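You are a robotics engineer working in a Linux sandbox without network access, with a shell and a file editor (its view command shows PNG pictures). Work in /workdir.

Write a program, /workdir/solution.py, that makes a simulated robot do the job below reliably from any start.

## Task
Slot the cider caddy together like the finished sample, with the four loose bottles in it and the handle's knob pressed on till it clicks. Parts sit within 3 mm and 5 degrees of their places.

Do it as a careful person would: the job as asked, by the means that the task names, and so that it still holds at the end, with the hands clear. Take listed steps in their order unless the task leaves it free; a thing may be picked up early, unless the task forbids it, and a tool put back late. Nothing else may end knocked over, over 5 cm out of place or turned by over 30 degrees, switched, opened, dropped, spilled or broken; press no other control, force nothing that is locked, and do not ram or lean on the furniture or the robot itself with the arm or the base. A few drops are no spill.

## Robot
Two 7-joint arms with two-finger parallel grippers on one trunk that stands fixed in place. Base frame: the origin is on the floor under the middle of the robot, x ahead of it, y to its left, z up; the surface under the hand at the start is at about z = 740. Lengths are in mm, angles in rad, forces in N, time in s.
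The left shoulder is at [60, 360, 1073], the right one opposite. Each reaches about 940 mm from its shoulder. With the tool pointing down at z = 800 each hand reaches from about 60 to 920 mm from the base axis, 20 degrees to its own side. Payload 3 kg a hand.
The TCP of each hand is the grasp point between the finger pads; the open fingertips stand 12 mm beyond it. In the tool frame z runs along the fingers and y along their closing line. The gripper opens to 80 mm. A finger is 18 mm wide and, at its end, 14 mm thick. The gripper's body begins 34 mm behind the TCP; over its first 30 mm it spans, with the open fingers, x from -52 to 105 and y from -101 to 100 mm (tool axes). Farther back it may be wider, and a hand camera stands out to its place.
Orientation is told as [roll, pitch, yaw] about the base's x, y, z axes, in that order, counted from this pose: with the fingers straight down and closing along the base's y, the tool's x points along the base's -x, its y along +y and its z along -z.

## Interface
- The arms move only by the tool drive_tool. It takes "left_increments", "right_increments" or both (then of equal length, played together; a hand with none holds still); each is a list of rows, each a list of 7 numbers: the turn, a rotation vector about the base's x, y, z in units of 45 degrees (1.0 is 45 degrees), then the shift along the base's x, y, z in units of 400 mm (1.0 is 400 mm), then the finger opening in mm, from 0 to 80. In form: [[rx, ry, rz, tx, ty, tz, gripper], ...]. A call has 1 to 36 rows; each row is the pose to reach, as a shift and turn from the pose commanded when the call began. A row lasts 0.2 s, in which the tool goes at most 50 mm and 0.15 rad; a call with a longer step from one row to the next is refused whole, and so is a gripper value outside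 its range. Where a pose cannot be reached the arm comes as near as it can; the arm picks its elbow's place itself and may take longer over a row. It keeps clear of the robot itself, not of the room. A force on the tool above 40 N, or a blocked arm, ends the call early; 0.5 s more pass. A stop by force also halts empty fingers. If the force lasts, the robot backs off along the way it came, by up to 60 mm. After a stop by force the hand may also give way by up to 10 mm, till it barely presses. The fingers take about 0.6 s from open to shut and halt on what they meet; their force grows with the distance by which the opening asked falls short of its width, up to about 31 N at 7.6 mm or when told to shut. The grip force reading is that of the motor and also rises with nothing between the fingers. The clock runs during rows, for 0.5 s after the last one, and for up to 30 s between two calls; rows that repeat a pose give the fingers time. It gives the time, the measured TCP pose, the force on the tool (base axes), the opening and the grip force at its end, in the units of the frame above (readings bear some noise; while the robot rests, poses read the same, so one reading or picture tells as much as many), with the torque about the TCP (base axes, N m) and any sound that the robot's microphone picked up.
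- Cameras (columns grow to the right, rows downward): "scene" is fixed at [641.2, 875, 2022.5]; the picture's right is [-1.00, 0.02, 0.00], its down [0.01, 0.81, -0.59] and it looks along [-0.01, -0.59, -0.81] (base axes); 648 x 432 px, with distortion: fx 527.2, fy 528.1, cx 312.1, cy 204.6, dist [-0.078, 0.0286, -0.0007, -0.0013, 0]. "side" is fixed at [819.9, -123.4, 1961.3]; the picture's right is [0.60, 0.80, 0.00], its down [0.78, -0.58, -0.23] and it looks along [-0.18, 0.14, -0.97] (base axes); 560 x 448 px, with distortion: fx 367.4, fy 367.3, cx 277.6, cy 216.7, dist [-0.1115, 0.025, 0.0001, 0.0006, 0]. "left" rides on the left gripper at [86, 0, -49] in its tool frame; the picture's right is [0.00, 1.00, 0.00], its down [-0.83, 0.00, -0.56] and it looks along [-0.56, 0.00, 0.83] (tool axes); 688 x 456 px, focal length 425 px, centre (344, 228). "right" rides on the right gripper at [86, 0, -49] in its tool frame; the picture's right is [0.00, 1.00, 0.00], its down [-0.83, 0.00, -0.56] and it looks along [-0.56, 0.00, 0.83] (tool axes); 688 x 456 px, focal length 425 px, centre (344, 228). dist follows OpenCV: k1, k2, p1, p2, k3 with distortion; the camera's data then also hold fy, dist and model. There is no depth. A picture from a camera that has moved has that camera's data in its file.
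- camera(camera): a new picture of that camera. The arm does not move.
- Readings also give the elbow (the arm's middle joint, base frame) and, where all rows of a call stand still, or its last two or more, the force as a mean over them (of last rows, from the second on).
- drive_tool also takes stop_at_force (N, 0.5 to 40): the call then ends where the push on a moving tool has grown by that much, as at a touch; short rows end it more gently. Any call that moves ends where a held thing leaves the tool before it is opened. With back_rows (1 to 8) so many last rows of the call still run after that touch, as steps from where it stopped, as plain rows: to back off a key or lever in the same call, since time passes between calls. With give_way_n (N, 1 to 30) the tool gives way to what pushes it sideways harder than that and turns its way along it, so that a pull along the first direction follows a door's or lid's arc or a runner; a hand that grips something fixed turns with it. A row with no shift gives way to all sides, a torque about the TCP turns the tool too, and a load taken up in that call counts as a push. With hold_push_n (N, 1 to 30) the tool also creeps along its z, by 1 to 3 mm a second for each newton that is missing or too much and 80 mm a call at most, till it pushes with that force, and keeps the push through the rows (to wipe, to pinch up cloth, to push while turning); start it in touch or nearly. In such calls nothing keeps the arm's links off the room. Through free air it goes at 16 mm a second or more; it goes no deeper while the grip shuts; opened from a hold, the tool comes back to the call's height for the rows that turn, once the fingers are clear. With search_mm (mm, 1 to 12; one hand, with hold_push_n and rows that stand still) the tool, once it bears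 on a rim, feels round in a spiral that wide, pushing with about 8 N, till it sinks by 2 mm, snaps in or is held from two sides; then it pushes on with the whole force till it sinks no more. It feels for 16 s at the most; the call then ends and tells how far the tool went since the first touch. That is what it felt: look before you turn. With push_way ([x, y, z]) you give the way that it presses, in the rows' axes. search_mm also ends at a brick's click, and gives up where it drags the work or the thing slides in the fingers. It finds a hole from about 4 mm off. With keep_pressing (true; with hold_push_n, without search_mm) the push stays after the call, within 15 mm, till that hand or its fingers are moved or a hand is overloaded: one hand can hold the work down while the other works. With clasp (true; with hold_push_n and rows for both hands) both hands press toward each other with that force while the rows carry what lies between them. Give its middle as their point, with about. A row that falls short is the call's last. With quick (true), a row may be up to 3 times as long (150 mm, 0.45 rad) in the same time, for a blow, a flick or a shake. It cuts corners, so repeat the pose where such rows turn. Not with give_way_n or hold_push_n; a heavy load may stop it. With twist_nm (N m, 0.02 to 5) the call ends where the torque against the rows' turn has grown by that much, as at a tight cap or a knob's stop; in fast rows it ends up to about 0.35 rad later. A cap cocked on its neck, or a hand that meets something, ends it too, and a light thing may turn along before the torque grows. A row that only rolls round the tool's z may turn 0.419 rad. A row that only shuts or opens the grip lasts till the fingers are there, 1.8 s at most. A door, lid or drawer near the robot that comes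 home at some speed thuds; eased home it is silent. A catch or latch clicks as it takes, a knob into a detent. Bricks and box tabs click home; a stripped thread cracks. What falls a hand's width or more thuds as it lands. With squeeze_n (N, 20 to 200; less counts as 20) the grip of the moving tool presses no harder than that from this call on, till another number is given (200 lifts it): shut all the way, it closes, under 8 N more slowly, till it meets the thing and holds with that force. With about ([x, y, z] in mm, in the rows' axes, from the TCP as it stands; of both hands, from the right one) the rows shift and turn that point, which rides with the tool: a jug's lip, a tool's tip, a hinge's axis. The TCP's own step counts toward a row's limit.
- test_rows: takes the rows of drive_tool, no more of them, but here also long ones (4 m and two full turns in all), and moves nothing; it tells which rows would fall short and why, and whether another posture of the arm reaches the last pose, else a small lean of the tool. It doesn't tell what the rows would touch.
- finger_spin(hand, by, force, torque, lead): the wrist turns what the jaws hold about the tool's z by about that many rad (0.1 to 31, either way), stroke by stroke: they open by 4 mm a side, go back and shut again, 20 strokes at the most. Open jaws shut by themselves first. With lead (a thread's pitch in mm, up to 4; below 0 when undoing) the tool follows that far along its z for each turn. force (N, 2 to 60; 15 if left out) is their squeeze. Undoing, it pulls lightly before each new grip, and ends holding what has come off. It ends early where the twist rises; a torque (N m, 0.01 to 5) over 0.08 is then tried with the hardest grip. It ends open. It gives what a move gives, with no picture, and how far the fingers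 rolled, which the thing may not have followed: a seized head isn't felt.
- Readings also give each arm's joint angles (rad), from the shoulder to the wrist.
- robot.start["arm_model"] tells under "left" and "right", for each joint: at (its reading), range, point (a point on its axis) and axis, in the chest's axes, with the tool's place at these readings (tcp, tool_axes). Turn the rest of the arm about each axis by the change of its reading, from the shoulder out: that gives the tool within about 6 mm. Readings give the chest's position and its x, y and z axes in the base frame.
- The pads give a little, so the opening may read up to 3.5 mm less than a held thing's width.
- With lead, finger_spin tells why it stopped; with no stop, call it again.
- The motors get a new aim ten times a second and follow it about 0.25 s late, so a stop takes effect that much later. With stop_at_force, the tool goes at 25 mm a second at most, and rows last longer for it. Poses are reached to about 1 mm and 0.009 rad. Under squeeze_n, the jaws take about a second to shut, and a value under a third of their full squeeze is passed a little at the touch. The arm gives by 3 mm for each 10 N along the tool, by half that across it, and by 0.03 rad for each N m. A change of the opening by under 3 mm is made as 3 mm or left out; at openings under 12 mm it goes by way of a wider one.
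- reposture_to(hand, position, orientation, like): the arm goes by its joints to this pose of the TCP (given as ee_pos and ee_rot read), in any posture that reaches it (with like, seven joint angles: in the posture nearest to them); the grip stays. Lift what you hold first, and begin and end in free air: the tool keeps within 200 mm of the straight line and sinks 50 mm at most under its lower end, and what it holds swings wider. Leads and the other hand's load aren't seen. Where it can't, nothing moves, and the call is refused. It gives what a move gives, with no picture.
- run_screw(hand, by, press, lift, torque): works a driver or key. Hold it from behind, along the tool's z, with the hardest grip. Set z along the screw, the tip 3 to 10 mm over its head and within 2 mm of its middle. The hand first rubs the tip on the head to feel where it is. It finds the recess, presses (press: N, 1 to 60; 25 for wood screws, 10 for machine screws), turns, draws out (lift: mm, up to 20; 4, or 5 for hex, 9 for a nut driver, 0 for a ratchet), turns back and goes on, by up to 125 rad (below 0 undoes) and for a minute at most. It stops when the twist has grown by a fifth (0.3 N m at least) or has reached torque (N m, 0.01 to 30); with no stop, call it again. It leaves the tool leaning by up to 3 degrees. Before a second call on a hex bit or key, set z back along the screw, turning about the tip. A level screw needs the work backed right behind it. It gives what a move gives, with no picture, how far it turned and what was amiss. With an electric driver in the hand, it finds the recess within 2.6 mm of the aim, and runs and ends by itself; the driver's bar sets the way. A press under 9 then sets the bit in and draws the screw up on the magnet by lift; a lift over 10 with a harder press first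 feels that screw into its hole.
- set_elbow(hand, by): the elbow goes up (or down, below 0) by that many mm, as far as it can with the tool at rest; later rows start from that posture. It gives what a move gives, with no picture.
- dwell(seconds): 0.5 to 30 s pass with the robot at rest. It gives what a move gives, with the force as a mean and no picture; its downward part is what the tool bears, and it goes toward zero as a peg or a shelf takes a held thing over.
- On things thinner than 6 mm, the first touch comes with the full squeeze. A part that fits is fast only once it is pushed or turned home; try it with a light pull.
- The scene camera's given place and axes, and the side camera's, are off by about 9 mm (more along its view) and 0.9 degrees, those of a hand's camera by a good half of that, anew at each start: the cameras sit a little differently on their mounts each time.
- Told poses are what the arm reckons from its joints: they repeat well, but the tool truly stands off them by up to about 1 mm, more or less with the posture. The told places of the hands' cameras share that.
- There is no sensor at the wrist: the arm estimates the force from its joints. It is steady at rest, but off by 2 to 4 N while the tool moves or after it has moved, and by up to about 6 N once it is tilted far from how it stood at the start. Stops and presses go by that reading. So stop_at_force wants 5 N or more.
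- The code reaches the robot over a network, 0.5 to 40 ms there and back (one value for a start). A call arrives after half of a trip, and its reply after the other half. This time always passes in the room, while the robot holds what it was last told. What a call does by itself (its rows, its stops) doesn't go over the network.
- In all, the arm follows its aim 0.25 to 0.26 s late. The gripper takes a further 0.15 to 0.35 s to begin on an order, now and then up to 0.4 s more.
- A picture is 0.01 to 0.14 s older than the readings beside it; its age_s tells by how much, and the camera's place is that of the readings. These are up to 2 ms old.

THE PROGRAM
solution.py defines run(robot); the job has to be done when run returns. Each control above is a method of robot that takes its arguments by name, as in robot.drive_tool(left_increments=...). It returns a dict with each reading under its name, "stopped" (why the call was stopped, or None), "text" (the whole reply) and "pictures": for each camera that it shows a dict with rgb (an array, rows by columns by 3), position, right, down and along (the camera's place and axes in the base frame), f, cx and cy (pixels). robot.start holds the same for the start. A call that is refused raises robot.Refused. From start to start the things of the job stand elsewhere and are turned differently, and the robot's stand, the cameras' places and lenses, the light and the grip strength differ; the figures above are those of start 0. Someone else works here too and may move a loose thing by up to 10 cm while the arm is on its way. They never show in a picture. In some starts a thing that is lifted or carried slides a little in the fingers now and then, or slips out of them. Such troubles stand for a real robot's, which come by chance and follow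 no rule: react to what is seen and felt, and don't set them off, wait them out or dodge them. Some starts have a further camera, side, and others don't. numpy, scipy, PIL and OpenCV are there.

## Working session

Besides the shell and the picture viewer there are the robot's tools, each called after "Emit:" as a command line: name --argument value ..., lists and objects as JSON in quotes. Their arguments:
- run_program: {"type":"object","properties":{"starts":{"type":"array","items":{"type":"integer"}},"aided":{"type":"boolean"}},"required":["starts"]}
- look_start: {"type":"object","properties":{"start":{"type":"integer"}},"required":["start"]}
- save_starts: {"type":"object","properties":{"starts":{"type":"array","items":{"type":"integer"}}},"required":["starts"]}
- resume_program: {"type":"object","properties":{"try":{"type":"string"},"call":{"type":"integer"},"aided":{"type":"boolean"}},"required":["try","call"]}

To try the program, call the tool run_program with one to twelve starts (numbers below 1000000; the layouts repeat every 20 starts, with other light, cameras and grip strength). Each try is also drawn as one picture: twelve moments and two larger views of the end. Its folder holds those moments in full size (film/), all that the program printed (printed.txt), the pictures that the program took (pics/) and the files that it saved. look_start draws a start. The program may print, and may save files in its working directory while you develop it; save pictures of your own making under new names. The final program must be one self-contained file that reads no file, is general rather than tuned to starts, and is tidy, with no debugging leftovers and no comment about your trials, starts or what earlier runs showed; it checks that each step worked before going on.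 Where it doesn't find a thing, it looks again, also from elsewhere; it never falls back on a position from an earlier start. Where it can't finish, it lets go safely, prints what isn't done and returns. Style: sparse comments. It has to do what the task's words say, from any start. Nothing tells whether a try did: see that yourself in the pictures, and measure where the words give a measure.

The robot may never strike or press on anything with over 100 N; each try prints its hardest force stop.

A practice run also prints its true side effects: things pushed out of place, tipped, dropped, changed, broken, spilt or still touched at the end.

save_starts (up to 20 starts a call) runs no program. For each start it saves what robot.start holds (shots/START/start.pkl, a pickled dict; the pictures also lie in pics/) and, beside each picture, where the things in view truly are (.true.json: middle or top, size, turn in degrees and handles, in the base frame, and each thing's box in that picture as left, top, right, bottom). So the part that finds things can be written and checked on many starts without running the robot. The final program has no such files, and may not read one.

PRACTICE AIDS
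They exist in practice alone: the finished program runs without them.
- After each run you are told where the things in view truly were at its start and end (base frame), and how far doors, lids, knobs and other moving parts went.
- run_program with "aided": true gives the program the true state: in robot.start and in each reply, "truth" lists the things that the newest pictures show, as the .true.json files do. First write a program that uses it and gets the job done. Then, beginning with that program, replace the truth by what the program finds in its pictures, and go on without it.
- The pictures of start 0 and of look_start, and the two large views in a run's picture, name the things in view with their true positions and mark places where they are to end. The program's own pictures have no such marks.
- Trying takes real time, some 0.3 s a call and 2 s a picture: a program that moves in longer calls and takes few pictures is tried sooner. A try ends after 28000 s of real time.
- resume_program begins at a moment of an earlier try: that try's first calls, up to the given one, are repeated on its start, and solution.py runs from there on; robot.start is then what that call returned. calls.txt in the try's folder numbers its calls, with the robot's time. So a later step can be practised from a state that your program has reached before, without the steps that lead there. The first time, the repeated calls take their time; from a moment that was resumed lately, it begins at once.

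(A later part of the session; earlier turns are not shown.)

```bash
cd /workdir && cat src/e_arm.py
```

```text
# ---------------------------------------------------------------- arms

class Trouble(Exception):
    """A step did not go as planned."""


class NoWay(Trouble):
    """An arm cannot get there; nothing has moved."""


class Lost(Trouble):
    """A thing is not where it was thought to be."""

    def __init__(self, thing, what="is not where it was"):
        super().__init__(f"the {thing.name} {what}")
        self.thing = thing


def hand_pose(p, yaw=0.0, pitch=0.0, pad=0.0):
    """Fingers down at p, turned by yaw and then tipped so that they point ahead by pitch."""
    return at(*p, yaw) @ spin(Y, -pitch) @ pose(R=DOWN) @ at(z=-pad)


def viewpoint(target, yaw, elevation, distance):
    T = hand_pose((0, 0, 0), yaw, 55.8 - elevation)
    return shifted(T, np.asarray(target) - apply(T @ LENS, Z * distance))


def yaw_of(T):
    """The turn about the vertical, apart from any lean."""
    R = T[:3, :3] @ DOWN
    return np.degrees(np.arctan2(R[1, 0] - R[0, 1], R[0, 0] + R[1, 1]))


def between(a, b, limit=40.0):
    """The gap between two things, looked at no farther than limit."""
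    if norm(a.middle - b.middle) - a.shape.radius - b.shape.radius > limit:
        return limit
    for one, other in ((a, b), (b, a)):
        points = apply(inv(other.T) @ one.T, one.shape.hull)
        points = points[np.all((points > other.shape.low - limit) & (points < other.shape.high + limit), 1)]
        if len(points):
            limit = min(limit, other.shape.distance(points).min())
        if limit <= 0:
            break
    return limit


class Chain:
    """An arm's kinematics; the robot leans toward the posture EASY, each joint by its WEIGHT."""
    EASY, WEIGHT = np.array([-0.6, 0, 0, 2.0, -0.4, 1.4, 0.15]), np.array([1.4, 0, 1.7, 0.3, 1.1, 0.3, 0.8])
    BALLS = np.array([90, 90, 80, 68, 62, 62, 62, 54, 56])

    def __init__(self, model, chest, sign):
        self.sign = sign
        self.zero, self.range = np.array(model["at"]), np.array(model["range"])
        self.points, self.axes = apply(chest, model["point"]), unit(np.array(model["axis"]) @ chest[:3, :3].T)
        self.tool = chest @ pose(model["tcp"], np.array(model["tool_axes"]).T)
        self.shoulder = self.points[0]
        self.K = np.array([np.cross(np.eye(3), axis) for axis in self.axes])

    def forward(self, q):
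        R, t = np.tile(np.eye(3), (len(q), 1, 1)), np.zeros((len(q), 3))
        points, axes = [], []
        for K, point, axis, angle in zip(self.K, self.points, self.axes, (q - self.zero).T):
            points.append(R @ point + t)
            axes.append(R @ axis)
            R = R @ (np.eye(3) + np.sin(angle)[:, None, None] * K + (1 - np.cos(angle))[:, None, None] * (K @ K))
            t = points[-1] - R @ point
        return R @ self.tool[:3, :3], R @ self.tool[:3, 3] + t, np.stack(points, 1), np.stack(axes, 1)

    def bearing(self, T):
        wrist = apply(T, -207 * Z) - self.shoulder
        return np.degrees(np.arctan2(wrist[1], wrist[0]))

    def twist(self, T):
        """The hand's yaw, counted so that it stays within the last joint's range."""
        middle = self.bearing(T) - 45 * self.sign
        return middle + wrap(yaw_of(T) - middle)

    def solve(self, poses):
        """Elbow-up joint angles for each pose, and how awkward they are (inf: out of reach)."""
        poses = np.array(poses)
        q = np.array([[-self.sign * rad(self.bearing(T)), 0.3, 0, 1.8, 0, 1.0, self.sign * rad(self.twist(T) - self.bearing(T))]
                      for T in poses])
        for pull in [1e-3] * 18 + [0] * 2:
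            R, p, points, axes = self.forward(q)
            error = np.c_[(poses[:, :3, 3] - p) / 300, Rotation.from_matrix(poses[:, :3, :3] @ R.transpose(0, 2, 1)).as_rotvec()]
            J = np.concatenate([np.cross(axes, p[:, None] - points) / 300, axes], 2)
            H = J @ J.transpose(0, 2, 1) + np.diag(self.WEIGHT + 0.7) * 1e-3
            b = J @ error[..., None] - (pull * self.WEIGHT * (q - self.EASY))[..., None]
            step = np.linalg.solve(H, b)[..., 0]
            q += step * np.minimum(1, 0.5 / np.maximum(np.abs(step).max(1, keepdims=True), 1e-9))
            q[:, 3] = np.maximum(q[:, 3], 0.6)
        spare = np.minimum(q - self.range[:, 0], self.range[:, 1] - q).min(1)
        awkward = 2 * ramp(spare, 0.7, 0.1) + 2 * ramp(q[:, 3], 1.3, 0.8) + 2 * ramp(q[:, 5], 0.45, 0) + ramp(np.abs(q[:, 4]), 1.2, 2.4)
        return q, np.where((norm(error, axis=1) < 0.01) & (spare > 0.1) & (q[:, 3] > 0.78), awkward, np.inf)

    def links(self, q):
        """Centres of the BALLS that cover the forearm, its side plate and the wrist."""
        R, p, points, axes = (part[0] for part in self.forward(q[None]))
        forearm = np.linspace(points[3], points[4], 6)
        return np.r_[forearm, [points[4] + 76 * axes[5], forearm[3:5].mean(0) + 72 * axes[5], p - 225 * R[:, 2]]]


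class Arm:
    def __init__(self, robot, side, things):
        self.robot, self.side, self.things = robot, side, things
        self.sign = 1 if side == "left" else -1
        start = robot.start
        self.chain = Chain(start["arm_model"][side], pose(start["chest position"], np.array(start["chest axes"]).T), self.sign)
        self.mount, self.other = Mount(), None
        self.held = self.hold = self.grasp = None
        self.opening = 80.0
        self.read(start)
        self.aim = self.T
        self.home = hand_pose((360, 530 * self.sign, 1130))

    def read(self, reply):
        if self.side + "_ee_pos" in reply:
            self.T = pose(reply[self.side + "_ee_pos"], Rotation.from_euler("xyz", reply[self.side + "_ee_rot"]).as_matrix() @ DOWN)
            self.force, self.width = np.array(reply[self.side + "_force"]), reply[self.side + "_width"]
            self.q = np.array(reply[self.side + "_joint angles"])
            if self.held:
                self.held.T = self.T @ self.hold

    def call(self, control, **arguments):
        try:
            reply = getattr(self.robot, control)(**arguments)
        except self.robot.Refused as refusal:
            raise Trouble(f"the robot refused a move: {refusal}")
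        for arm in (self, self.other):
            arm.read(reply)
        for arm in (self, self.other):
            if arm.held and (arm.width < arm.grasp.width - 6 or f"({arm.side} hand): the held thing left" in reply["text"]):
                thing, arm.held = arm.held, None
                self.aim, self.other.aim = self.T, self.other.T
                raise Lost(thing, "slipped out of the fingers")
        return reply

    def rows(self, poses):
        rows, last = [], np.zeros(3)
        for T in poses:
            v = turn_of(T[:3, :3] @ self.aim[:3, :3].T)
            last = min(v, v - 2 * np.pi * unit(v), key=lambda w: norm(w - last))
            rows.append([*(last / (np.pi / 4)).tolist(), *((T - self.aim)[:3, 3] / 400).tolist(), float(self.opening)])
        return rows

    def drive(self, poses, **options):
        """Plays poses as rows; returns the last reply."""
        while True:
            count = next((k for k, T in enumerate(poses[:36]) if gap(self.aim, T)[1] > 150), 36)
            reply = self.call("drive_tool", **{self.side + "_increments": self.rows(poses[:count])}, **options)
            self.aim, poses = trued(poses[:count][-1]), poses[count:]
            if reply["stopped"] or gap(self.aim, self.T)[0] > 12:
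                self.aim, poses = self.T, []
            if not poses:
                return reply

    def drive_both(self, mine, theirs):
        goals = {self: mine, self.other: theirs}
        reply = self.call("drive_tool", **{arm.side + "_increments": arm.rows([T] * 3) for arm, T in goals.items()})
        for arm, T in goals.items():
            arm.aim = arm.T if reply["stopped"] else T
        return reply

    def line(self, A, B, mm, degrees):
        """Poses from A to B; the hand turns the way that its last joint allows."""
        yaws = [self.chain.twist(T) for T in (A, B)]
        if abs(wrap(yaws[1] - yaws[0])) < 20:
            yaws[1] = yaws[0] + wrap(yaws[1] - yaws[0])
        a, b = (pose(T[:3, 3], turn(-Z * rad(yaw)) @ T[:3, :3]) for T, yaw in zip((A, B), yaws))
        count = int(max(gap(a, b)[0] / mm, (gap(a, b)[1] + abs(yaws[1] - yaws[0])) / degrees)) + 1
        shares = np.arange(1, count + 1) / count
        steps = [blend(a, b, s) for s in shares]
        return [pose(T[:3, 3], turn(Z * rad(np.interp(s, (0, 1), yaws))) @ T[:3, :3]) for T, s in zip(steps, shares)]

    def paced(self, waypoints, speed):
        """Rows through the waypoints at speed (mm a row), easing in and out of each."""
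        picks = []
        for A, B in zip((self.aim, *waypoints), waypoints):
            fine, k, stride = self.line(A, B, speed / 8, min(speed / 5, 8.0) / 8), -1, 0
            while k < len(fine) - 1:
                stride = max(1, min(8, stride + 2, (len(fine) - k) // 2))
                k += stride
                picks.append(fine[k])
        return picks

    def move(self, *waypoints, speed=36.0, opening=None):
        self.opening = self.opening if opening is None else opening
        reply = self.drive(self.paced(waypoints, speed))
        off = gap(self.T, waypoints[-1])
        if reply["stopped"] or off[0] > 4 or off[1] > 2:
            self.aim = self.T
            raise Trouble(f"the {self.side} arm was stopped: {reply['stopped'] or 'out of reach'}")
        self.aim = blend(self.aim, self.T, 0.25)

    def settle(self, T):
        self.move(T, speed=12)
        for _ in range(2):
            shift, degrees = gap(self.T, T)
            if shift < 0.5 and degrees < 0.3:
                break
            self.drive([pose(self.aim[:3, 3] + (T - self.T)[:3, 3], T[:3, :3] @ self.T[:3, :3].T @ self.aim[:3, :3])])

    def feel(self, by, force=6.0, speed=4.0):
        """Goes straight on till something pushes back; returns whether it did."""
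        count = int(norm(by) / speed) + 1
        return bool(self.drive([shifted(self.aim, by * k / count) for k in range(1, count + 1)], stop_at_force=force)["stopped"])

    def grip(self, opening):
        self.opening = opening
        self.drive([self.aim] * 2)

    def take(self, thing, hold, grasp):
        self.held, self.hold, self.grasp = thing, trued(hold), grasp
        thing.T = self.T @ hold

    def release(self):
        self.held = None
        self.grip(self.grasp.release)

    def snap(self):
        picture = self.robot.camera(camera=self.side)["pictures"][self.side]
        return View(picture, self.T, self.mount, fingers(BLIND, self.T, self.width) + self.other.body()[:3])

    def body(self, T=None, width=None, load=None):
        """The hand, and what it holds (load: shape and its pose in the tool frame), as things."""
        T, width = self.T if T is None else T, self.width if width is None else width
        if load is None and self.held:
            load = self.held.shape, self.hold
        return [Thing(PALM, T)] + fingers(FINGER, T, width) + ([Thing(load[0], T @ load[1])] if load else [])

    def room(self, T, things, width=None, load=None, q=None, limit=30.0):
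        """The least gap between the arm at T and the things or the table."""
        for part in self.body(T, width, load):
            if part.shape in (PALM, FINGER):
                limit = min(limit, apply(part.T, part.shape.hull)[:, 2].min() - TABLE)
            for thing in things:
                limit = between(part, thing, limit)
                if limit <= 0:
                    return limit
        if q is not None:
            balls = self.chain.links(q)
            near = [t for t in things if (norm(balls - t.middle, axis=1) - Chain.BALLS).min() < t.shape.radius + limit]
            limit = min(limit, *((gaps - Chain.BALLS).min() for gaps in [balls[:, 2] - TABLE] + [t.distance(balls) for t in near]))
        return limit

    def apart(self, T, q, width=None, load=None, their=None):
        """The least gap between the arm at T and the other arm, as it stands or at their (pose, joint angles)."""
        their_T, their_q = their or (self.other.T, self.other.q)
        mine, theirs = self.body(T, width, load), self.other.body(their_T)
        my_balls, their_balls = self.chain.links(q), self.other.chain.links(their_q)
        gaps = [(norm(my_balls[:, None] - their_balls, axis=2) - Chain.BALLS[:, None] - Chain.BALLS).min()]
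        gaps += [(part.distance(balls) - Chain.BALLS).min() for parts, balls in ((mine, their_balls), (theirs, my_balls)) for part in parts]
        return min(gaps + [between(a, b, 60) for a in mine for b in theirs])

    def obstacles(self, but=()):
        return [t for t in self.things if t not in (self.held, self.other.held, *but)]

    def reaches(self, poses):
        """Asks the robot whether the arm can follow these poses from where it stands."""
        picks = np.unique(np.linspace(0, len(poses) - 1, 30).round().astype(int))
        try:
            reply = self.robot.test_rows(**{self.side + "_increments": self.rows([poses[k] for k in picks])})
        except self.robot.Refused:
            return True
        return "fall short" not in reply["text"]

    def stepping_stones(self, goal):
        """Poses by way of which the hand may get from where it is to the goal."""
        stones, heights = [], (900, 950, 1000, 1060, 1120, 1190)
        for end in (self.T, goal):
            inward = unit((self.chain.shoulder - end[:3, 3]) * [1, 1, 0])
            for T in (end, end @ at(z=-70)):
                stones += [T] + [shifted(T, Z * (z - T[2, 3])) for z in heights if z > T[2, 3] + 20]
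            stones += [hand_pose(end[:3, 3] * [1, 1, 0] + inward * by + Z * z, self.chain.twist(end)) for by in (0, 120) for z in heights[2::2]]
        for share, x, z in itertools.product((0.25, 0.75), (420, 600), heights[3::2]):
            y, yaw = (1 - share) * np.array([self.T[1, 3], self.chain.twist(self.T)]) + share * np.array([goal[1, 3], self.chain.twist(goal)])
            stones.append(hand_pose((x, y, z), yaw))
        return [T for T in stones if T is not self.T and T is not goal]

    def route(self, goal, width, narrow):
        """Waypoints to the goal; narrow (mm) is how far from its ends the way may stay as tight as they are."""
        things = self.obstacles()
        nodes = [self.T, goal] + self.stepping_stones(goal)
        q, awkward = self.chain.solve(nodes)
        ends = [(T, self.room(T, things, width, q=joints), self.apart(T, joints, width)) for T, joints in zip(nodes[:2], q)]

        def clear(T, joints):
            extra = [0.11 * max(0, np.dot(gap(T, end), (1, 2.5)) - narrow) - 2 for end, _, _ in ends]
            room, apart = (min(wish, *(end[k] + e for end, e in zip(ends, extra))) for k, wish in ((1, 22), (2, 45)))
            return self.room(T, things, width, q=joints, limit=room + 1) >= room and self.apart(T, joints, width) >= apart

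        def passable(A, B):
            path = self.line(A, B, 18, 7)
            q, awkward = self.chain.solve(path)
            return np.isfinite(awkward[2 * (A is self.T):]).all() and all(clear(path[k], q[k]) for k in np.argsort([T[2, 3] for T in path]))

        if not np.isfinite(awkward[1]):
            return None
        nodes = nodes[:2] + [T for T, joints, a in zip(nodes[2:], q[2:], awkward[2:]) if np.isfinite(a) and clear(T, joints)]
        points, yaws = np.array([T[:3, 3] for T in nodes]), np.array([self.chain.twist(T) for T in nodes])
        leans = np.array([turn(-Z * rad(yaw)) @ T[:3, 2] for T, yaw in zip(nodes, yaws)])
        lowest = np.array([min(apply(part.T, part.shape.hull)[:, 2].min() for part in self.body(T, width)) for T in nodes])
        ways = points[:, None] - points
        cost = (60 + norm(ways, axis=2) + np.abs(yaws[:, None] - yaws) + 250 * norm(leans[:, None] - leans, axis=2)
                + 4 * norm(ways[..., :2], axis=2) * (np.minimum(lowest[:, None], lowest) < TABLE + 145))
        checked, refusals = set(), 0
        for _ in range(120):
            previous, chain = dijkstra(cost, indices=0, return_predecessors=True)[1], [1]
            while chain[0] > 0:
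                chain.insert(0, previous[chain[0]])
            if chain[0] < 0:
                break
            legs = list(zip(chain, chain[1:]))
            for leg in legs:
                if leg not in checked and not passable(nodes[leg[0]], nodes[leg[1]]):
                    cost[leg] = np.inf
                    break
                checked.add(leg)
            else:
                if self.reaches([T for i, j in legs for T in self.line(nodes[i], nodes[j], 18, 7)]):
                    return [nodes[k] for k in chain[1:]]
                cost[max(legs, key=lambda leg: cost[leg])] = np.inf
                refusals += 1
                if refusals > 5:
                    break

    def travel(self, goal, opening=None):
        """Goes to a pose in free air by a clear way."""
        width = self.width if self.held or opening is None else max(self.width, opening)
        for narrow in (0, 110):
            route = self.route(goal, width, narrow)
            if route:
                return self.move(*route, speed=30 if self.held else 44, opening=opening)
            self.call("set_elbow", hand=self.side, by=150)
            self.aim = self.T
        raise NoWay(f"no clear way for the {self.side} arm")

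    def park(self):
        if gap(self.T, self.home)[0] > 10:
            self.travel(self.home)
        easy = self.chain.solve([self.home])[0][0]
        if np.abs(self.q - easy).max() > 0.9:
            self.call("reposture_to", hand=self.side, position=self.home[:3, 3].tolist(), orientation=[0.0, 0.0, 0.0], like=easy.tolist())
            self.aim = self.T
```

```bash
cd /workdir && cat src/f_bench.py
```

```text
# ---------------------------------------------------------------- the table and what stands on it

ASSEMBLED = (
    [(FLOOR, at())] + [(END, at(s * END_X, 0, 0, 90)) for s in (1, -1)] + [(RAIL, at(0, s * RAIL_Y, RAIL_Z)) for s in (1, -1)]
    + [(LOWER, at(z=BOARD_TOP)), (UPPER, at(z=BOARD_TOP, yaw=90))] + [(PEG, at(s * PEG_X, 0, 3, 90)) for s in (1, -1)]
    + [(BOTTLE, at(s * CELL, t * CELL, BOARD_TOP)) for s in (1, -1) for t in (1, -1)]
    + [(HANDLE, at(END_X + 22, 0, HOLE_Z) @ spin(Y, -90)), (KNOB, at(-END_X - 6.1, 0, HOLE_Z) @ spin(Y, -90))])
STOPS = [((560, 450), 0, 75, 480), ((660, 430), 60, 58, 500), ((820, 470), 0, 55, 520), ((760, 430), -70, 62, 500),
         ((900, 220), -25, 62, 470), ((820, 60), -15, 55, 520), ((560, 60), 0, 75, 480), ((620, 0), -90, 55, 500),
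         ((500, 250), -165, 66, 480)]
MORE_STOPS = [((520, 480), 110, 65, 470), ((640, 560), 30, 70, 470), ((880, 420), 15, 70, 430), ((760, 250), 0, 80, 450),
              ((540, 250), -60, 70, 460)]
FIXED = spread(0.01, 0.01)
SLACK = spread(0.5, 0.05)


def racked(divider):
    return [(RACK, at()), (divider, at(0, -55, 8)), (RAIL, at(z=8)), (END, at(0, 55, 8))]


def merit(quality, things):
    """The share of these things' outlines that was found; thin evidence counts for less."""
    return sum(quality[t][0] * quality[t][1] for t in things) / (sum(quality[t][1] for t in things) + 12)


class Bench:
    def __init__(self, robot):
        self.things = []
        self.arms = self.left, self.right = Arm(robot, "left", self.things), Arm(robot, "right", self.things)
        self.left.other, self.right.other = self.right, self.left
        self.sample, self.outline = [], None

    def loose(self, shape):
        return [t for t in self.things if t.shape is shape and t not in self.sample]

    def tour(self, stops):
        views = []
        for arm in self.arms:
            arm.other.park()
            for (x, y), yaw, elevation, distance in stops:
                try:
                    arm.travel(viewpoint((x, y * arm.sign, TABLE), yaw * arm.sign, elevation, distance), 80)
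                except NoWay:
                    continue
                views.append(arm.snap())
            arm.park()
        return views

    def best_match(self, templates, views, area=ROOM, count=3, but=()):
        """Searches for the templates; returns (merit, things) of the likeliest place."""
        known = [t for t in self.things if t not in but]
        places = [(score, template, T) for template in templates for score, T in search(template, views, known, area, count)]
        places.sort(key=lambda place: -place[0])
        best = 0.0, 0.0, []
        for score, template, T in places[:count]:
            if score < places[0][0] - 0.2:
                break
            for yaw in (0, 90) if template.parts[0][0] is PEG else (0,):
                things = [Thing(shape, T @ at(yaw=yaw) @ local) for shape, local in template.parts]
                seen = [t for t in things if len(things) < 5 or t.shape in (END, RAIL)]
                quality = fit({t: template.play for t in seen}, views, known + things, (12, 7, 4, 2), [(things, T, RESTING)])
                if not any(a.shape is b.shape and norm(a.middle - b.middle) < 20 for a in things for b in known):
                    best = max(best, (merit(quality, seen) + score, merit(quality, seen), things), key=lambda b: b[0])
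        return best[1:]

    def calibrate(self, views, reaches):
        things = [t for shape in (FLOOR, END, RAIL, HOLDER) for t in self.loose(shape)]
        free = {t: RESTING if t.shape in (FLOOR, HOLDER) else spread(3, 2, 0.5) for t in things}
        return fit(free, views, self.things, reaches, mounts=[arm.mount for arm in self.arms], slack={v: SLACK for v in views})

    def survey(self):
        """Finds every part, and learns from them how the two cameras sit."""
        for arm in self.arms:
            arm.move(shifted(arm.T, Z * max(0, 1100 - arm.T[2, 3])))
        views = self.tour(STOPS)
        spare = [MORE_STOPS]
        places = search(Template([(FLOOR, at())], lowest=20), views, [])
        self.things += [Thing(FLOOR, T) for _, T in places[:1]]
        if not self.things or merit(self.calibrate(views, (18, 12, 8, 5, 3, 2)), self.things) < 0.5:
            raise Trouble("the caddy's floor was not found")
        self.sample = self.best_match([Template(ASSEMBLED, lowest=40)], views)[1]
        self.things += self.sample
        wanted = [("rack", [Template(racked(divider), 360, 16, spread(1, 1.5, 0.3))]) for divider in (LOWER, UPPER)]
        wanted += [("peg holder", [Template([(HOLDER, at())], lowest=12)]),
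                   ("handle", [Template([(REST, at()), (HANDLE, at(93.5, 0, 24) @ spin(Y, -90))], 360, 18, spread(2, 1, 2))])]
        wanted += [(shape.name, [standing(shape)]) for shape in (BOTTLE,) * 4 + (PEG, PEG, KNOB)]
        for name, templates in wanted:
            share, things = self.best_match(templates, views)
            if share < 0.4 and spare:
                views += self.tour(spare.pop())
                share, things = self.best_match(templates, views)
            if share < 0.3:
                raise Trouble(f"a {name} was not found")
            self.things += things
        self.sort_dividers(views)
        self.outline = table_outline(views, self.things)
        for arm in self.arms:
            close = []
            for _ in range(3):
                close.append(self.glance(arm, self.loose(FLOOR), 230, unlike=close))
            views += close
            arm.park()
        self.calibrate(views, (4, 2, 2))

    def sort_dividers(self, views):
        """Tells the two dividers apart by where their slots open."""
        pair = self.loose(LOWER) + self.loose(UPPER)
        shares = []
        for divider in pair:
            trials = [Thing(shape, divider.T) for shape in (LOWER, UPPER)]
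            others = [t for t in self.things if t is not divider]
            lower, upper = (fit({t: spread(1, 1)}, views, others, (2,))[t][0] for t in trials)
            shares.append(lower - upper)
        for divider, shape in zip(pair if shares[0] > shares[1] else pair[::-1], (LOWER, UPPER)):
            divider.shape = shape

    def outlooks(self, arm, focus, distance, facing=None, unlike=(), keep_off=()):
        """Tool poses from which this arm's camera shows the things in focus well, the best first."""
        points = np.concatenate([apply(t.T, t.shape.hull[::max(1, len(t.shape.hull) // 24)]) for t in focus])
        target = (points.min(0) + points.max(0)) / 2
        poses = [viewpoint(target, yaw, elevation, distance * farther)
                 for yaw in range(-180, 180, 20) for elevation in (32, 46, 60, 76) for farther in (1, 1.3, 1.7)]
        q, cost = arm.chain.solve(poses)
        for k, T in enumerate(poses):
            eye = T @ LENS
            cost[k] += 1.5 * (norm(eye[:3, 3] - target) / distance - 1) + gap(arm.T, T)[0] / 1000 + abs(arm.chain.twist(T) - arm.chain.twist(arm.T)) / 300
            cost[k] += sum(4 * ramp(eye[:3, 2] @ view.T[:3, 2], 0.4, 1) for view in unlike)
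            cost[k] += 0 if facing is None else 2.5 * (1 - abs(eye[:3, 2] @ facing))
        things = [t for t in self.things if t is not arm.held]
        others = [t for t in things if t not in focus] + arm.other.body()[:3]
        good = []
        for k in np.argsort(cost)[:np.isfinite(cost).sum()]:
            if len(good) > 2 and cost[k] > sorted(good)[2][0]:
                break
            eye = Eye(poses[k], arm.mount, fingers(BLIND, poses[k], 80))
            seen = np.mean(eye.inside(eye.project(points), 10) & (eye.first(points, others + eye.hands, 3) < 0))
            if len(good) > 2 and cost[k] + 6 * (1 - seen) > sorted(good)[2][0]:
                continue
            if (seen > 0.3 and arm.room(poses[k], things, 80, q=q[k], limit=36) > 35 and arm.apart(poses[k], q[k], 80) > 50
                    and all(arm.apart(poses[k], q[k], 80, their=state) > 50 for state in keep_off)):
                good.append((cost[k] + 6 * (1 - seen), k))
        return [poses[k] for _, k in sorted(good)]

    def approach(self, arm, focus, distance, **wishes):
        for T in self.outlooks(arm, focus, distance, **wishes):
            try:
                return arm.travel(T, 80)
            except NoWay:
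                continue
        raise NoWay(f"the {arm.side} camera cannot get a view of the {focus[0].name}")

    def glance(self, arm, focus, distance, **wishes):
        self.approach(arm, focus, distance, **wishes)
        return arm.snap()
```

```bash
cd /workdir && cat src/g_plan.py
```

```text
# ---------------------------------------------------------------- planning

class Grasp:
    """A pose of the tool in a part's frame, with the part's width between the pads."""

    def __init__(self, point, yaw, pitch, width, cost, shy=0.0):
        self.T, self.width, self.cost = hand_pose(point, yaw, pitch, PAD + shy), width, cost
        self.opening, self.release = min(width + 22, 80), min(width + 12, 80)


def fan(points, pitches, width, yaw=0, easy=0, cost=0.0, shy=0.0):
    return [Grasp(point, yaw, sign * pitch, width, cost + abs(pitch - easy) / 50, shy)
            for point in points for pitch in pitches for sign in ((1, -1) if pitch else (1,))]


DIVIDER_GRASPS = (fan([(21, 0, 49), (-21, 0, 49)], (0, 15, 30), 8) + fan([(42, 0, 49), (-42, 0, 49)], (0, 15, 30, 42), 8, cost=0.3)
                  + fan([(52, 0, 50), (-52, 0, 50)], (0, 20, 40, 55), 8, cost=1.2))
GRASPS = {
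    FLOOR: fan([(81, 0, 21), (-81, 0, 21)], (0, 15), 44),
    END: fan([(0, 0, 194)], (0, 15, 30), 12),
    RAIL: fan([(19, 0, 44), (-19, 0, 44)], (0, 8, 20), 8) + fan([(38, 0, 42), (-38, 0, 42)], (0, 15, 30), 8, cost=1.0),
    LOWER: DIVIDER_GRASPS,
    UPPER: DIVIDER_GRASPS,
    PEG: (fan([(0, 0, 42)], (0, 20, 40), 26, 90) + fan([(0, 6, 45), (0, -6, 45)], (38, 41, 44, 59, 63), 26, 90)
          + fan([(0, 0, 42)], (0, 20, 40), 20, cost=0.3)),
    BOTTLE: fan([(0, 0, 122)], (0, 15, 25, 35), 28),
    KNOB: fan([(0, 0, 13)], (0,), 28) + fan([(0, 0, 15)], (20, 35), 28),
    HANDLE: fan([(0, 0, 3.2)], (90,), 28, easy=90),
    HOLDER: fan([(0, 0, 22), (48, 0, 22)], (0, 20, 35), 50),
    REST: fan([(55, 0, 18)], (0, 15), 44),
}
SMALL = PEG, KNOB, BOTTLE
NOTHING = ()
SLIDE = 36.0
UP = np.array([[0, 0, 25.0]])


class Seat:
    """A place in the caddy, in the floor's frame; a part comes in by the offsets in way."""

    def __init__(self, shape, T, way, stage):
        self.shape, self.T, self.way, self.stage = shape, T, np.array(way, float), stage
        self.thing, self.anchors, self.corrections = None, [], 0


def make_seats():
    seats = []
    for shape, T in ASSEMBLED[1:]:
        x, y = np.sign(T[:2, 3])
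        stage, way = {LOWER: (0, [(0, 0, 22), (0, 0, 8)]), UPPER: (1, [(0, 0, 80), (0, 0, 66)]),
                      END: (2, [(58 * x, 0, 42), (55 * x, 0, 6)]), PEG: (3, [(14 * x, 0, 42), (0, 0, 31)]),
                      RAIL: (3, [(0, 14 * y, 74), (0, 0, 56)]), BOTTLE: (4, [(0, 0, 96), (0, 0, 80)]),
                      HANDLE: (5, [(195, 0, 0), (180, 0, 0), (37, 0, 0)]), KNOB: (6, [(-40, 0, 0), (-24, 0, 0)])}[shape]
        seats.append(Seat(shape, T, way, stage))
    for seat in seats:
        seat.anchors = [s for s in seats if s.shape is {UPPER: LOWER, RAIL: END, HANDLE: END, KNOB: HANDLE}.get(seat.shape)]
    return sorted(seats, key=lambda seat: (seat.stage, seat.shape is RAIL))


def twins(shape):
    """The turns that leave a part looking the same."""
    return [at(yaw=yaw) for yaw in range(0, 360, 15 if shape.round else 180)]


def nearest_twin(shape, T, like):
    """The same pose of a part, labelled so that it is turned as little as possible from like."""
    D = inv(T) @ like
    yaw = np.degrees(np.arctan2(D[1, 0] - D[0, 1], D[0, 0] + D[1, 1]))
    return T @ at(yaw=yaw if shape.round else 180 * round(yaw / 180))


def swing(a, b):
    """The least turn that takes the direction a to b."""
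    axis = np.cross(unit(a), unit(b))
    return turn(unit(axis) * np.arctan2(norm(axis), unit(a) @ unit(b)))


def backed(T, by):
    return T @ at(z=-by)


class Plan:
    """One arm takes thing @ taken with a grasp and leaves it at goal @ put."""

    def __init__(self, cost=np.inf, thing=None, arm=None, grasp=None, taken=None, put=None):
        self.cost, self.thing, self.arm, self.grasp, self.taken, self.put = cost, thing, arm, grasp, taken, put


class Ground:
    """Distances to the things, each taken as solid down to the table."""
    CELL, LOW, SIZE = 4.0, np.array([100, -760, TABLE]), np.array([250, 380, 56])

    def __init__(self, things):
        patches = [patch for t in things for patch in np.split(apply(t.T, t.shape.corners), t.shape.cuts)]
        height = np.full(self.SIZE[1::-1], -99, np.float32)
        for patch in sorted(patches, key=lambda patch: patch[:, 2].max()):
            cv2.fillPoly(height, [np.round((patch[:, :2] - self.LOW[:2]) / self.CELL).astype(np.int32)], patch[:, 2].max() - TABLE)
        level = np.array([cv2.distanceTransform((height < k * self.CELL).astype(np.uint8), cv2.DIST_L2, 5)
                          for k in range(self.SIZE[2])]).clip(0, 99) ** 2
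        self.field = level.copy()
        for k in (1, 2, 3, 5, 7, 10):
            np.minimum(self.field[k:], level[:-k] + k * k, out=self.field[k:])

    def clearance(self, points):
        i, j, k = np.moveaxis(np.clip((points - self.LOW) / self.CELL + 0.5, 0, self.SIZE - 1).astype(int), -1, 0)
        return np.sqrt(self.field[k, j, i]) * self.CELL


def sheet(x, y, z, step=12):
    return np.stack(np.meshgrid(np.linspace(-x, x, int(2 * x / step) + 1), np.linspace(-y, y, int(2 * y / step) + 1), [z]), -1).reshape(-1, 3)


def lane(side, pitch):
    """Points of the hand as it puts a peg in."""
    hand = apply(at(yaw=90 - 90 * side) @ hand_pose((PEG_X + 6, 0, 48), 180 * (pitch > 0), pitch, PAD), PALM.hull)
    hand = hand[hand[:, 2] < 120]
    return hand[np.unique(np.round(hand / [24, 24, 10]), axis=0, return_index=True)[1]]


# The room that the work needs about the floor: for the ends, for the hand with a peg (either way up), for the hands above.
END_ROOM = sheet(135, 88, 0, 22)
LANES = [[lane(side, pitch) for pitch in (41, -59)] for side in (1, -1)]
HEAD_ROOM = np.r_[sheet(112, 112, 115, 40), sheet(100, 172, 125, 40), sheet(330, 100, 160, 40)]
WORK = Shape("work", [block(GREY, (-150, 150), (-120, 120), (0, 200)), block(GREY, (-270, 270), (-100, 100), (0, 200))], 20)


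class Planner(Bench):
    def __init__(self, robot):
        super().__init__(robot)
        self.seats, self.floor, self.site = make_seats(), None, None

    def caddy(self):
        return [self.floor] + [seat.thing for seat in self.seats if seat.thing]

    def loose(self, shape):
        return [t for t in super().loose(shape) if all(t is not seat.thing for seat in self.seats)]

    def small(self):
        return [t for shape in SMALL for t in self.loose(shape)]

    def open_seats(self):
        stage = min((seat.stage for seat in self.seats if not seat.thing), default=None)
        return [seat for seat in self.seats if seat.stage == stage and not seat.thing]

    def goal(self, seat):
        """Where a part has to go, given how the parts that take it stand."""
        T = self.floor.T @ seat.T
        anchors = [a for a in seat.anchors if a.thing]
        if len(anchors) == 1:
            return anchors[0].thing.T @ inv(anchors[0].T) @ seat.T
        if len(anchors) == 2:
            joints = [np.r_[a.T[0, 3], seat.T[1, 3], seat.T[2, 3] + 40 * (seat.shape is RAIL)] for a in anchors]
            planned = apply(self.floor.T, joints)
            found = np.array([apply(a.thing.T @ inv(a.T), joint) for a, joint in zip(anchors, joints)])
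            R = swing(planned[0] - planned[1], found[0] - found[1])
            k = slice(0, 1) if seat.shape is HANDLE else slice(0, 2)
            return pose(found[k].mean(0) + R @ (T[:3, 3] - planned[k].mean(0)), R @ T[:3, :3])
        return T

    def way(self, seat):
        return seat.way @ (self.goal(seat) @ inv(seat.T))[:3, :3].T

    def stance(self, arm, poses, things, width):
        """What it costs to have the hand at these poses, for nearness to the things and for awkward joints."""
        q, awkward = arm.chain.solve(poses)
        if not np.isfinite(awkward).all():
            return np.inf
        room = 14.0
        for T, joints in zip(poses, q):
            room = arm.room(T, things, width, NOTHING, joints, room)
            if room < 2:
                return np.inf
        return awkward.max() + 3.5 * ramp(room, 14, 2) ** 2

    def cheapest(self, arm, grasp, T, shape, judge, limit):
        """The twin of a part at T that suits a grasp best, and its cost."""
        options = [twin for twin in twins(shape) if (T @ twin @ grasp.T)[2, 2] < 0.17]
        best = limit, None
        if options:
            tools = [T @ twin @ grasp.T for twin in options]
            bias = np.array([abs(tool[2, 1]) * 6 + abs(arm.chain.twist(tool) - arm.chain.bearing(tool)) / 300 for tool in tools])
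            bounds = arm.chain.solve(tools)[1] + bias
            for k in np.argsort(bounds):
                if bounds[k] < best[0]:
                    cost = judge(tools[k]) + bias[k]
                    if cost < best[0]:
                        best = cost, options[k]
        return best

    @staticmethod
    def coming(tool):
        return [tool, backed(tool, 35), backed(tool, 75), shifted(tool, 40 * Z)]

    @staticmethod
    def going(tool, way):
        return [tool, shifted(tool, 40 * Z)] + [shifted(tool, step * share) for step in way for share in (0.5, 1)]

    def taking(self, arm, grasp, thing, things, limit=np.inf):
        def judge(tool):
            if arm.room(tool, [thing], grasp.opening, NOTHING, limit=3) < 2:
                return np.inf
            return self.stance(arm, self.coming(tool), things, grasp.opening)
        return self.cheapest(arm, grasp, thing.T, thing.shape, judge, limit)

    def putting(self, arm, grasp, shape, goal, way, things, limit=np.inf):
        return self.cheapest(arm, grasp, goal, shape, lambda tool: self.stance(arm, self.going(tool, way), things, grasp.release), limit)

    def plan(self, thing, goal, way, ignored=(), in_hand=False, limit=9.0):
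        """The best way for one arm to take a thing and put it at the goal, coming in by the offsets in way."""
        things = [t for t in self.things if t is not thing and t not in ignored]
        best = Plan(limit)
        path = [Thing(thing.shape, shifted(goal, step * share)) for step in way for share in (0, 0.5, 1)]
        if any(between(part, t, 3) < 3 for t in things if t not in self.caddy() for part in path):
            return best
        for grasp, arm in itertools.product(sorted(GRASPS[thing.shape], key=lambda grasp: grasp.cost), self.arms):
            cost = grasp.cost + (abs(thing.p[1] - 150 * arm.sign) + abs(goal[1, 3] - 150 * arm.sign)) / 600
            if cost < best.cost:
                put_cost, put = self.putting(arm, grasp, thing.shape, goal, way, things, best.cost - cost)
                if put is not None:
                    take_cost, taken = (0, at()) if in_hand else self.taking(arm, grasp, thing, things, best.cost - cost - put_cost)
                    if taken is not None:
                        best = Plan(cost + put_cost + take_cost, thing, arm, grasp, taken, put)
        return best

    def plan_seat(self, seat, ignored=(), in_hand=False):
        """The best plan to fill a seat with one of the loose parts."""
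        best, goal = Plan(9.0 + 3 * (seat.shape not in SMALL)), self.goal(seat)
        for thing in sorted(self.loose(seat.shape), key=lambda t: norm(t.p - goal[:3, 3]))[:1 if in_hand else None]:
            plan = self.plan(thing, goal, self.way(seat), ignored, in_hand, best.cost)
            best = plan if plan.arm else best
        return best

    def sweep(self, plan, goal, way, in_hand):
        """The hand and its load at the stations of a plan."""
        grasp = plan.grasp
        poses = self.going(goal @ plan.put @ grasp.T, way) + ([] if in_hand else self.coming(plan.thing.T @ plan.taken @ grasp.T))
        return [part for T in poses for part in plan.arm.body(T, grasp.opening, (plan.thing.shape, inv(grasp.T)))]

    def inset(self, points):
        """How far points lie inside the table's edge."""
        sides = unit(np.roll(self.outline, -1, 0) - self.outline)
        inward = sides[:, ::-1] * [-1, 1]
        inward *= np.sign(np.sum((self.outline.mean(0) - self.outline) * inward, 1))[:, None]
        return (points[..., :2] @ inward.T - np.sum(self.outline * inward, 1)).min(-1)

    def crowd(self, site):
        """The small things that would be in the way of work at a site, or hard to get at beside it."""
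        room = apply(site, np.concatenate([sheet(160, 135, 10), HEAD_ROOM] + [options[0] for options in LANES]))
        return [t for t in self.small() if t.distance(room).min() < 14]

    def sites(self):
        """Poses of the floor that leave room for the work, with their costs, the best first; its x points to the left."""
        fixed = [t for t in self.things if t not in self.caddy() + self.small()]
        early, late = (Ground([t for t in fixed if t in self.sample or t.shape not in gone])
                       for gone in ((LOWER, UPPER), (LOWER, UPPER, END, RAIL)))
        present = at(*self.floor.p[:2], TABLE, 90 + wrap(heading(self.floor.T) - 90, 180))
        sites = np.array([present] + [at(x, y, TABLE, yaw) for x in range(470, 721, 8) for y in range(-160, 161, 8) for yaw in range(42, 139, 8)])
        costs = []
        for part in np.array_split(sites, 40):
            def placed(points):
                return points @ part[:, :3, :3].transpose(0, 2, 1) + part[:, None, :3, 3]

            room = np.minimum(early.clearance(placed(END_ROOM)).min(1), late.clearance(placed(HEAD_ROOM)).min(1))
            edge = self.inset(placed(sheet(135, 78, 0, 150))).min(1)
            lanes = np.array([[late.clearance(placed(points)).min(1) for points in options] for options in LANES])
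            costs += list(6 * ramp(room, 36, 0) ** 2 + 5 * ramp(edge, 45, 0) ** 2 + 50 * (np.minimum(room, edge) < 4)
                          + (4 * ramp(lanes, 20, 0) ** 2 + 20 * (lanes < 2) + [[0], [1]]).min(1).sum(0))
        yaws = np.array([heading(T) for T in sites])
        costs += ((yaws - 90) / 30) ** 2 + ((sites[:, 0, 3] - 570) / 110) ** 2 + (sites[:, 1, 3] / 130) ** 2
        costs[0] -= 0.8
        for k in np.argsort(costs)[:100]:
            costs[k] += 0.4 * (len(self.crowd(sites[k])) - 7)
        found = []
        for _ in range(5):
            k = np.argmin(costs)
            found.append((costs[k], sites[k]))
            costs += 30 * ramp(norm(sites[:, :2, 3] - sites[k, :2, 3], axis=1) + 2 * np.abs(yaws - yaws[k]), 50, 0)
        return found

    def riders(self, stand):
        return [t for t in self.loose(HANDLE) if stand.shape is REST and norm(t.middle - stand.middle) < 50]

    def slide_by(self, stand, by):
        for thing in [stand] + self.riders(stand):
            thing.T = shifted(thing.T, by)

    def slides(self):
        """Ways to widen the middle of the table by sliding the holder and the rest a little outward: {stand: shift}."""
        choices = []
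        for stand in self.loose(HOLDER) + self.loose(REST):
            load = [stand] + self.riders(stand)
            others = [t for t in self.things if t not in load + self.small()]
            ways = [turn(Z * rad(yaw)) @ Y * np.sign(stand.p[1]) * SLIDE for yaw in (0, 30, -30, 60, -60)]
            free = [by for by in ways if self.inset(apply(stand.T, stand.shape.hull) + by).min() > 8
                    and all(between(Thing(t.shape, shifted(t.T, by)), other, 10) > 8 for t in load for other in others)]
            choices.append([None] + [(stand, by) for by in free[:1]])
        return [dict(filter(None, choice)) for choice in itertools.product(*choices)]

    def rehearse(self, site):
        """Plans the whole build at a site; returns the cost of its hardest step."""
        before, costs = {t: t.T for t in self.things}, [0.0]
        if not self.stands_at(site):
            costs.append(self.plan(self.floor, site, UP, self.small(), limit=20).cost)
        self.floor.T = site
        while self.open_seats() and max(costs) < 20:
            for seat in self.open_seats():
                plan = self.plan_seat(seat, self.small(), seat.shape in SMALL)
                if plan.arm:
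                    plan.thing.T, seat.thing = self.goal(seat), plan.thing
                    costs.append(plan.cost)
                    break
            else:
                costs.append(30 - len(costs) / 2)
                note("stuck at", seat.shape.name)
        for seat in self.seats:
            seat.thing = None
        for thing, T in before.items():
            thing.T = T
        note("rehearsal", site[:3, 3], heading(site), np.array(costs))
        return max(costs)

    def stands_at(self, site):
        return np.all(np.array(gap(nearest_twin(FLOOR, self.floor.T, site), site)) < (5, 2.5))

    def choose_site(self):
        """Where to build, and what to slide aside for it."""
        def supposing(slides, task, *arguments):
            for stand, by in slides.items():
                self.slide_by(stand, by)
            result = task(*arguments)
            for stand, by in slides.items():
                self.slide_by(stand, -by)
            return result

        options = [(cost + 2.5 * len(slides), site, slides) for slides in self.slides() for cost, site in supposing(slides, self.sites)]
        tried = []
        for cost, site, slides in sorted(options, key=lambda option: option[0])[:8]:
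            note("site cost", cost, [t.name for t in slides])
            tried.append((supposing(slides, self.rehearse, site) + 0.6 * len(tried), site, slides))
            if min(entry[0] for entry in tried) < 6.5 + 0.6 * len(tried):
                break
        _, site, slides = min(tried, key=lambda entry: entry[0])
        return site, {stand: shifted(stand.T, by) for stand, by in slides.items()}

    def spots(self, thing, keep_clear, onward=None):
        """Free poses on the table, the best first; with onward (a plan), ones from which its hand can take the thing."""
        ground = Ground([t for t in self.things if t is not thing] + keep_clear)
        grid = np.stack(np.meshgrid(np.arange(420, 860, 12), np.arange(-560, 561, 12), [TABLE]), -1).reshape(-1, 3)
        room = np.minimum(ground.clearance(grid), self.inset(grid) + 10) - norm(thing.shape.hull[:, :2], axis=1).max()
        grid, room = grid[room > 22], room[room > 22]
        cost = 3 * ramp(room, 100, 22) ** 2 + norm(grid - thing.p, axis=1) / 300
        cost += 2 * ramp(np.minimum(*(norm(grid - arm.chain.shoulder, axis=1) for arm in self.arms)), 700, 900)
        options = [(cost, heading(thing.T))]
        if onward:
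            options = []
            for yaw in range(0, 360, 20):
                tool = at(yaw=yaw) @ onward.grasp.T
                hand = np.concatenate([apply(backed(tool, by), PALM.hull[::8]) for by in (0, 50)])
                wrists = grid + apply(tool, -207 * Z) - onward.arm.chain.shoulder
                twist = wrap(yaw_of(tool) - np.degrees(np.arctan2(wrists[:, 1], wrists[:, 0])) + 45 * onward.arm.sign)
                clear = ground.clearance(grid[:, None] + hand[hand[:, 2] < 215]).min(1)
                options.append((cost + 6 * ramp(clear, 30, 0) ** 2 + 4 * ramp(np.abs(twist), 90, 160)
                                + 4 * ramp(norm(wrists, axis=1), 620, 780) + 4 * ramp(norm(wrists, axis=1), 400, 280), yaw))
        costs = np.array([cost for cost, _ in options])
        for _ in range(24):
            k, j = np.unravel_index(np.argmin(costs), costs.shape)
            yield at(*grid[j], options[k][1])
            costs += 3 * ramp(norm(grid - grid[j], axis=1), 70, 20)
```

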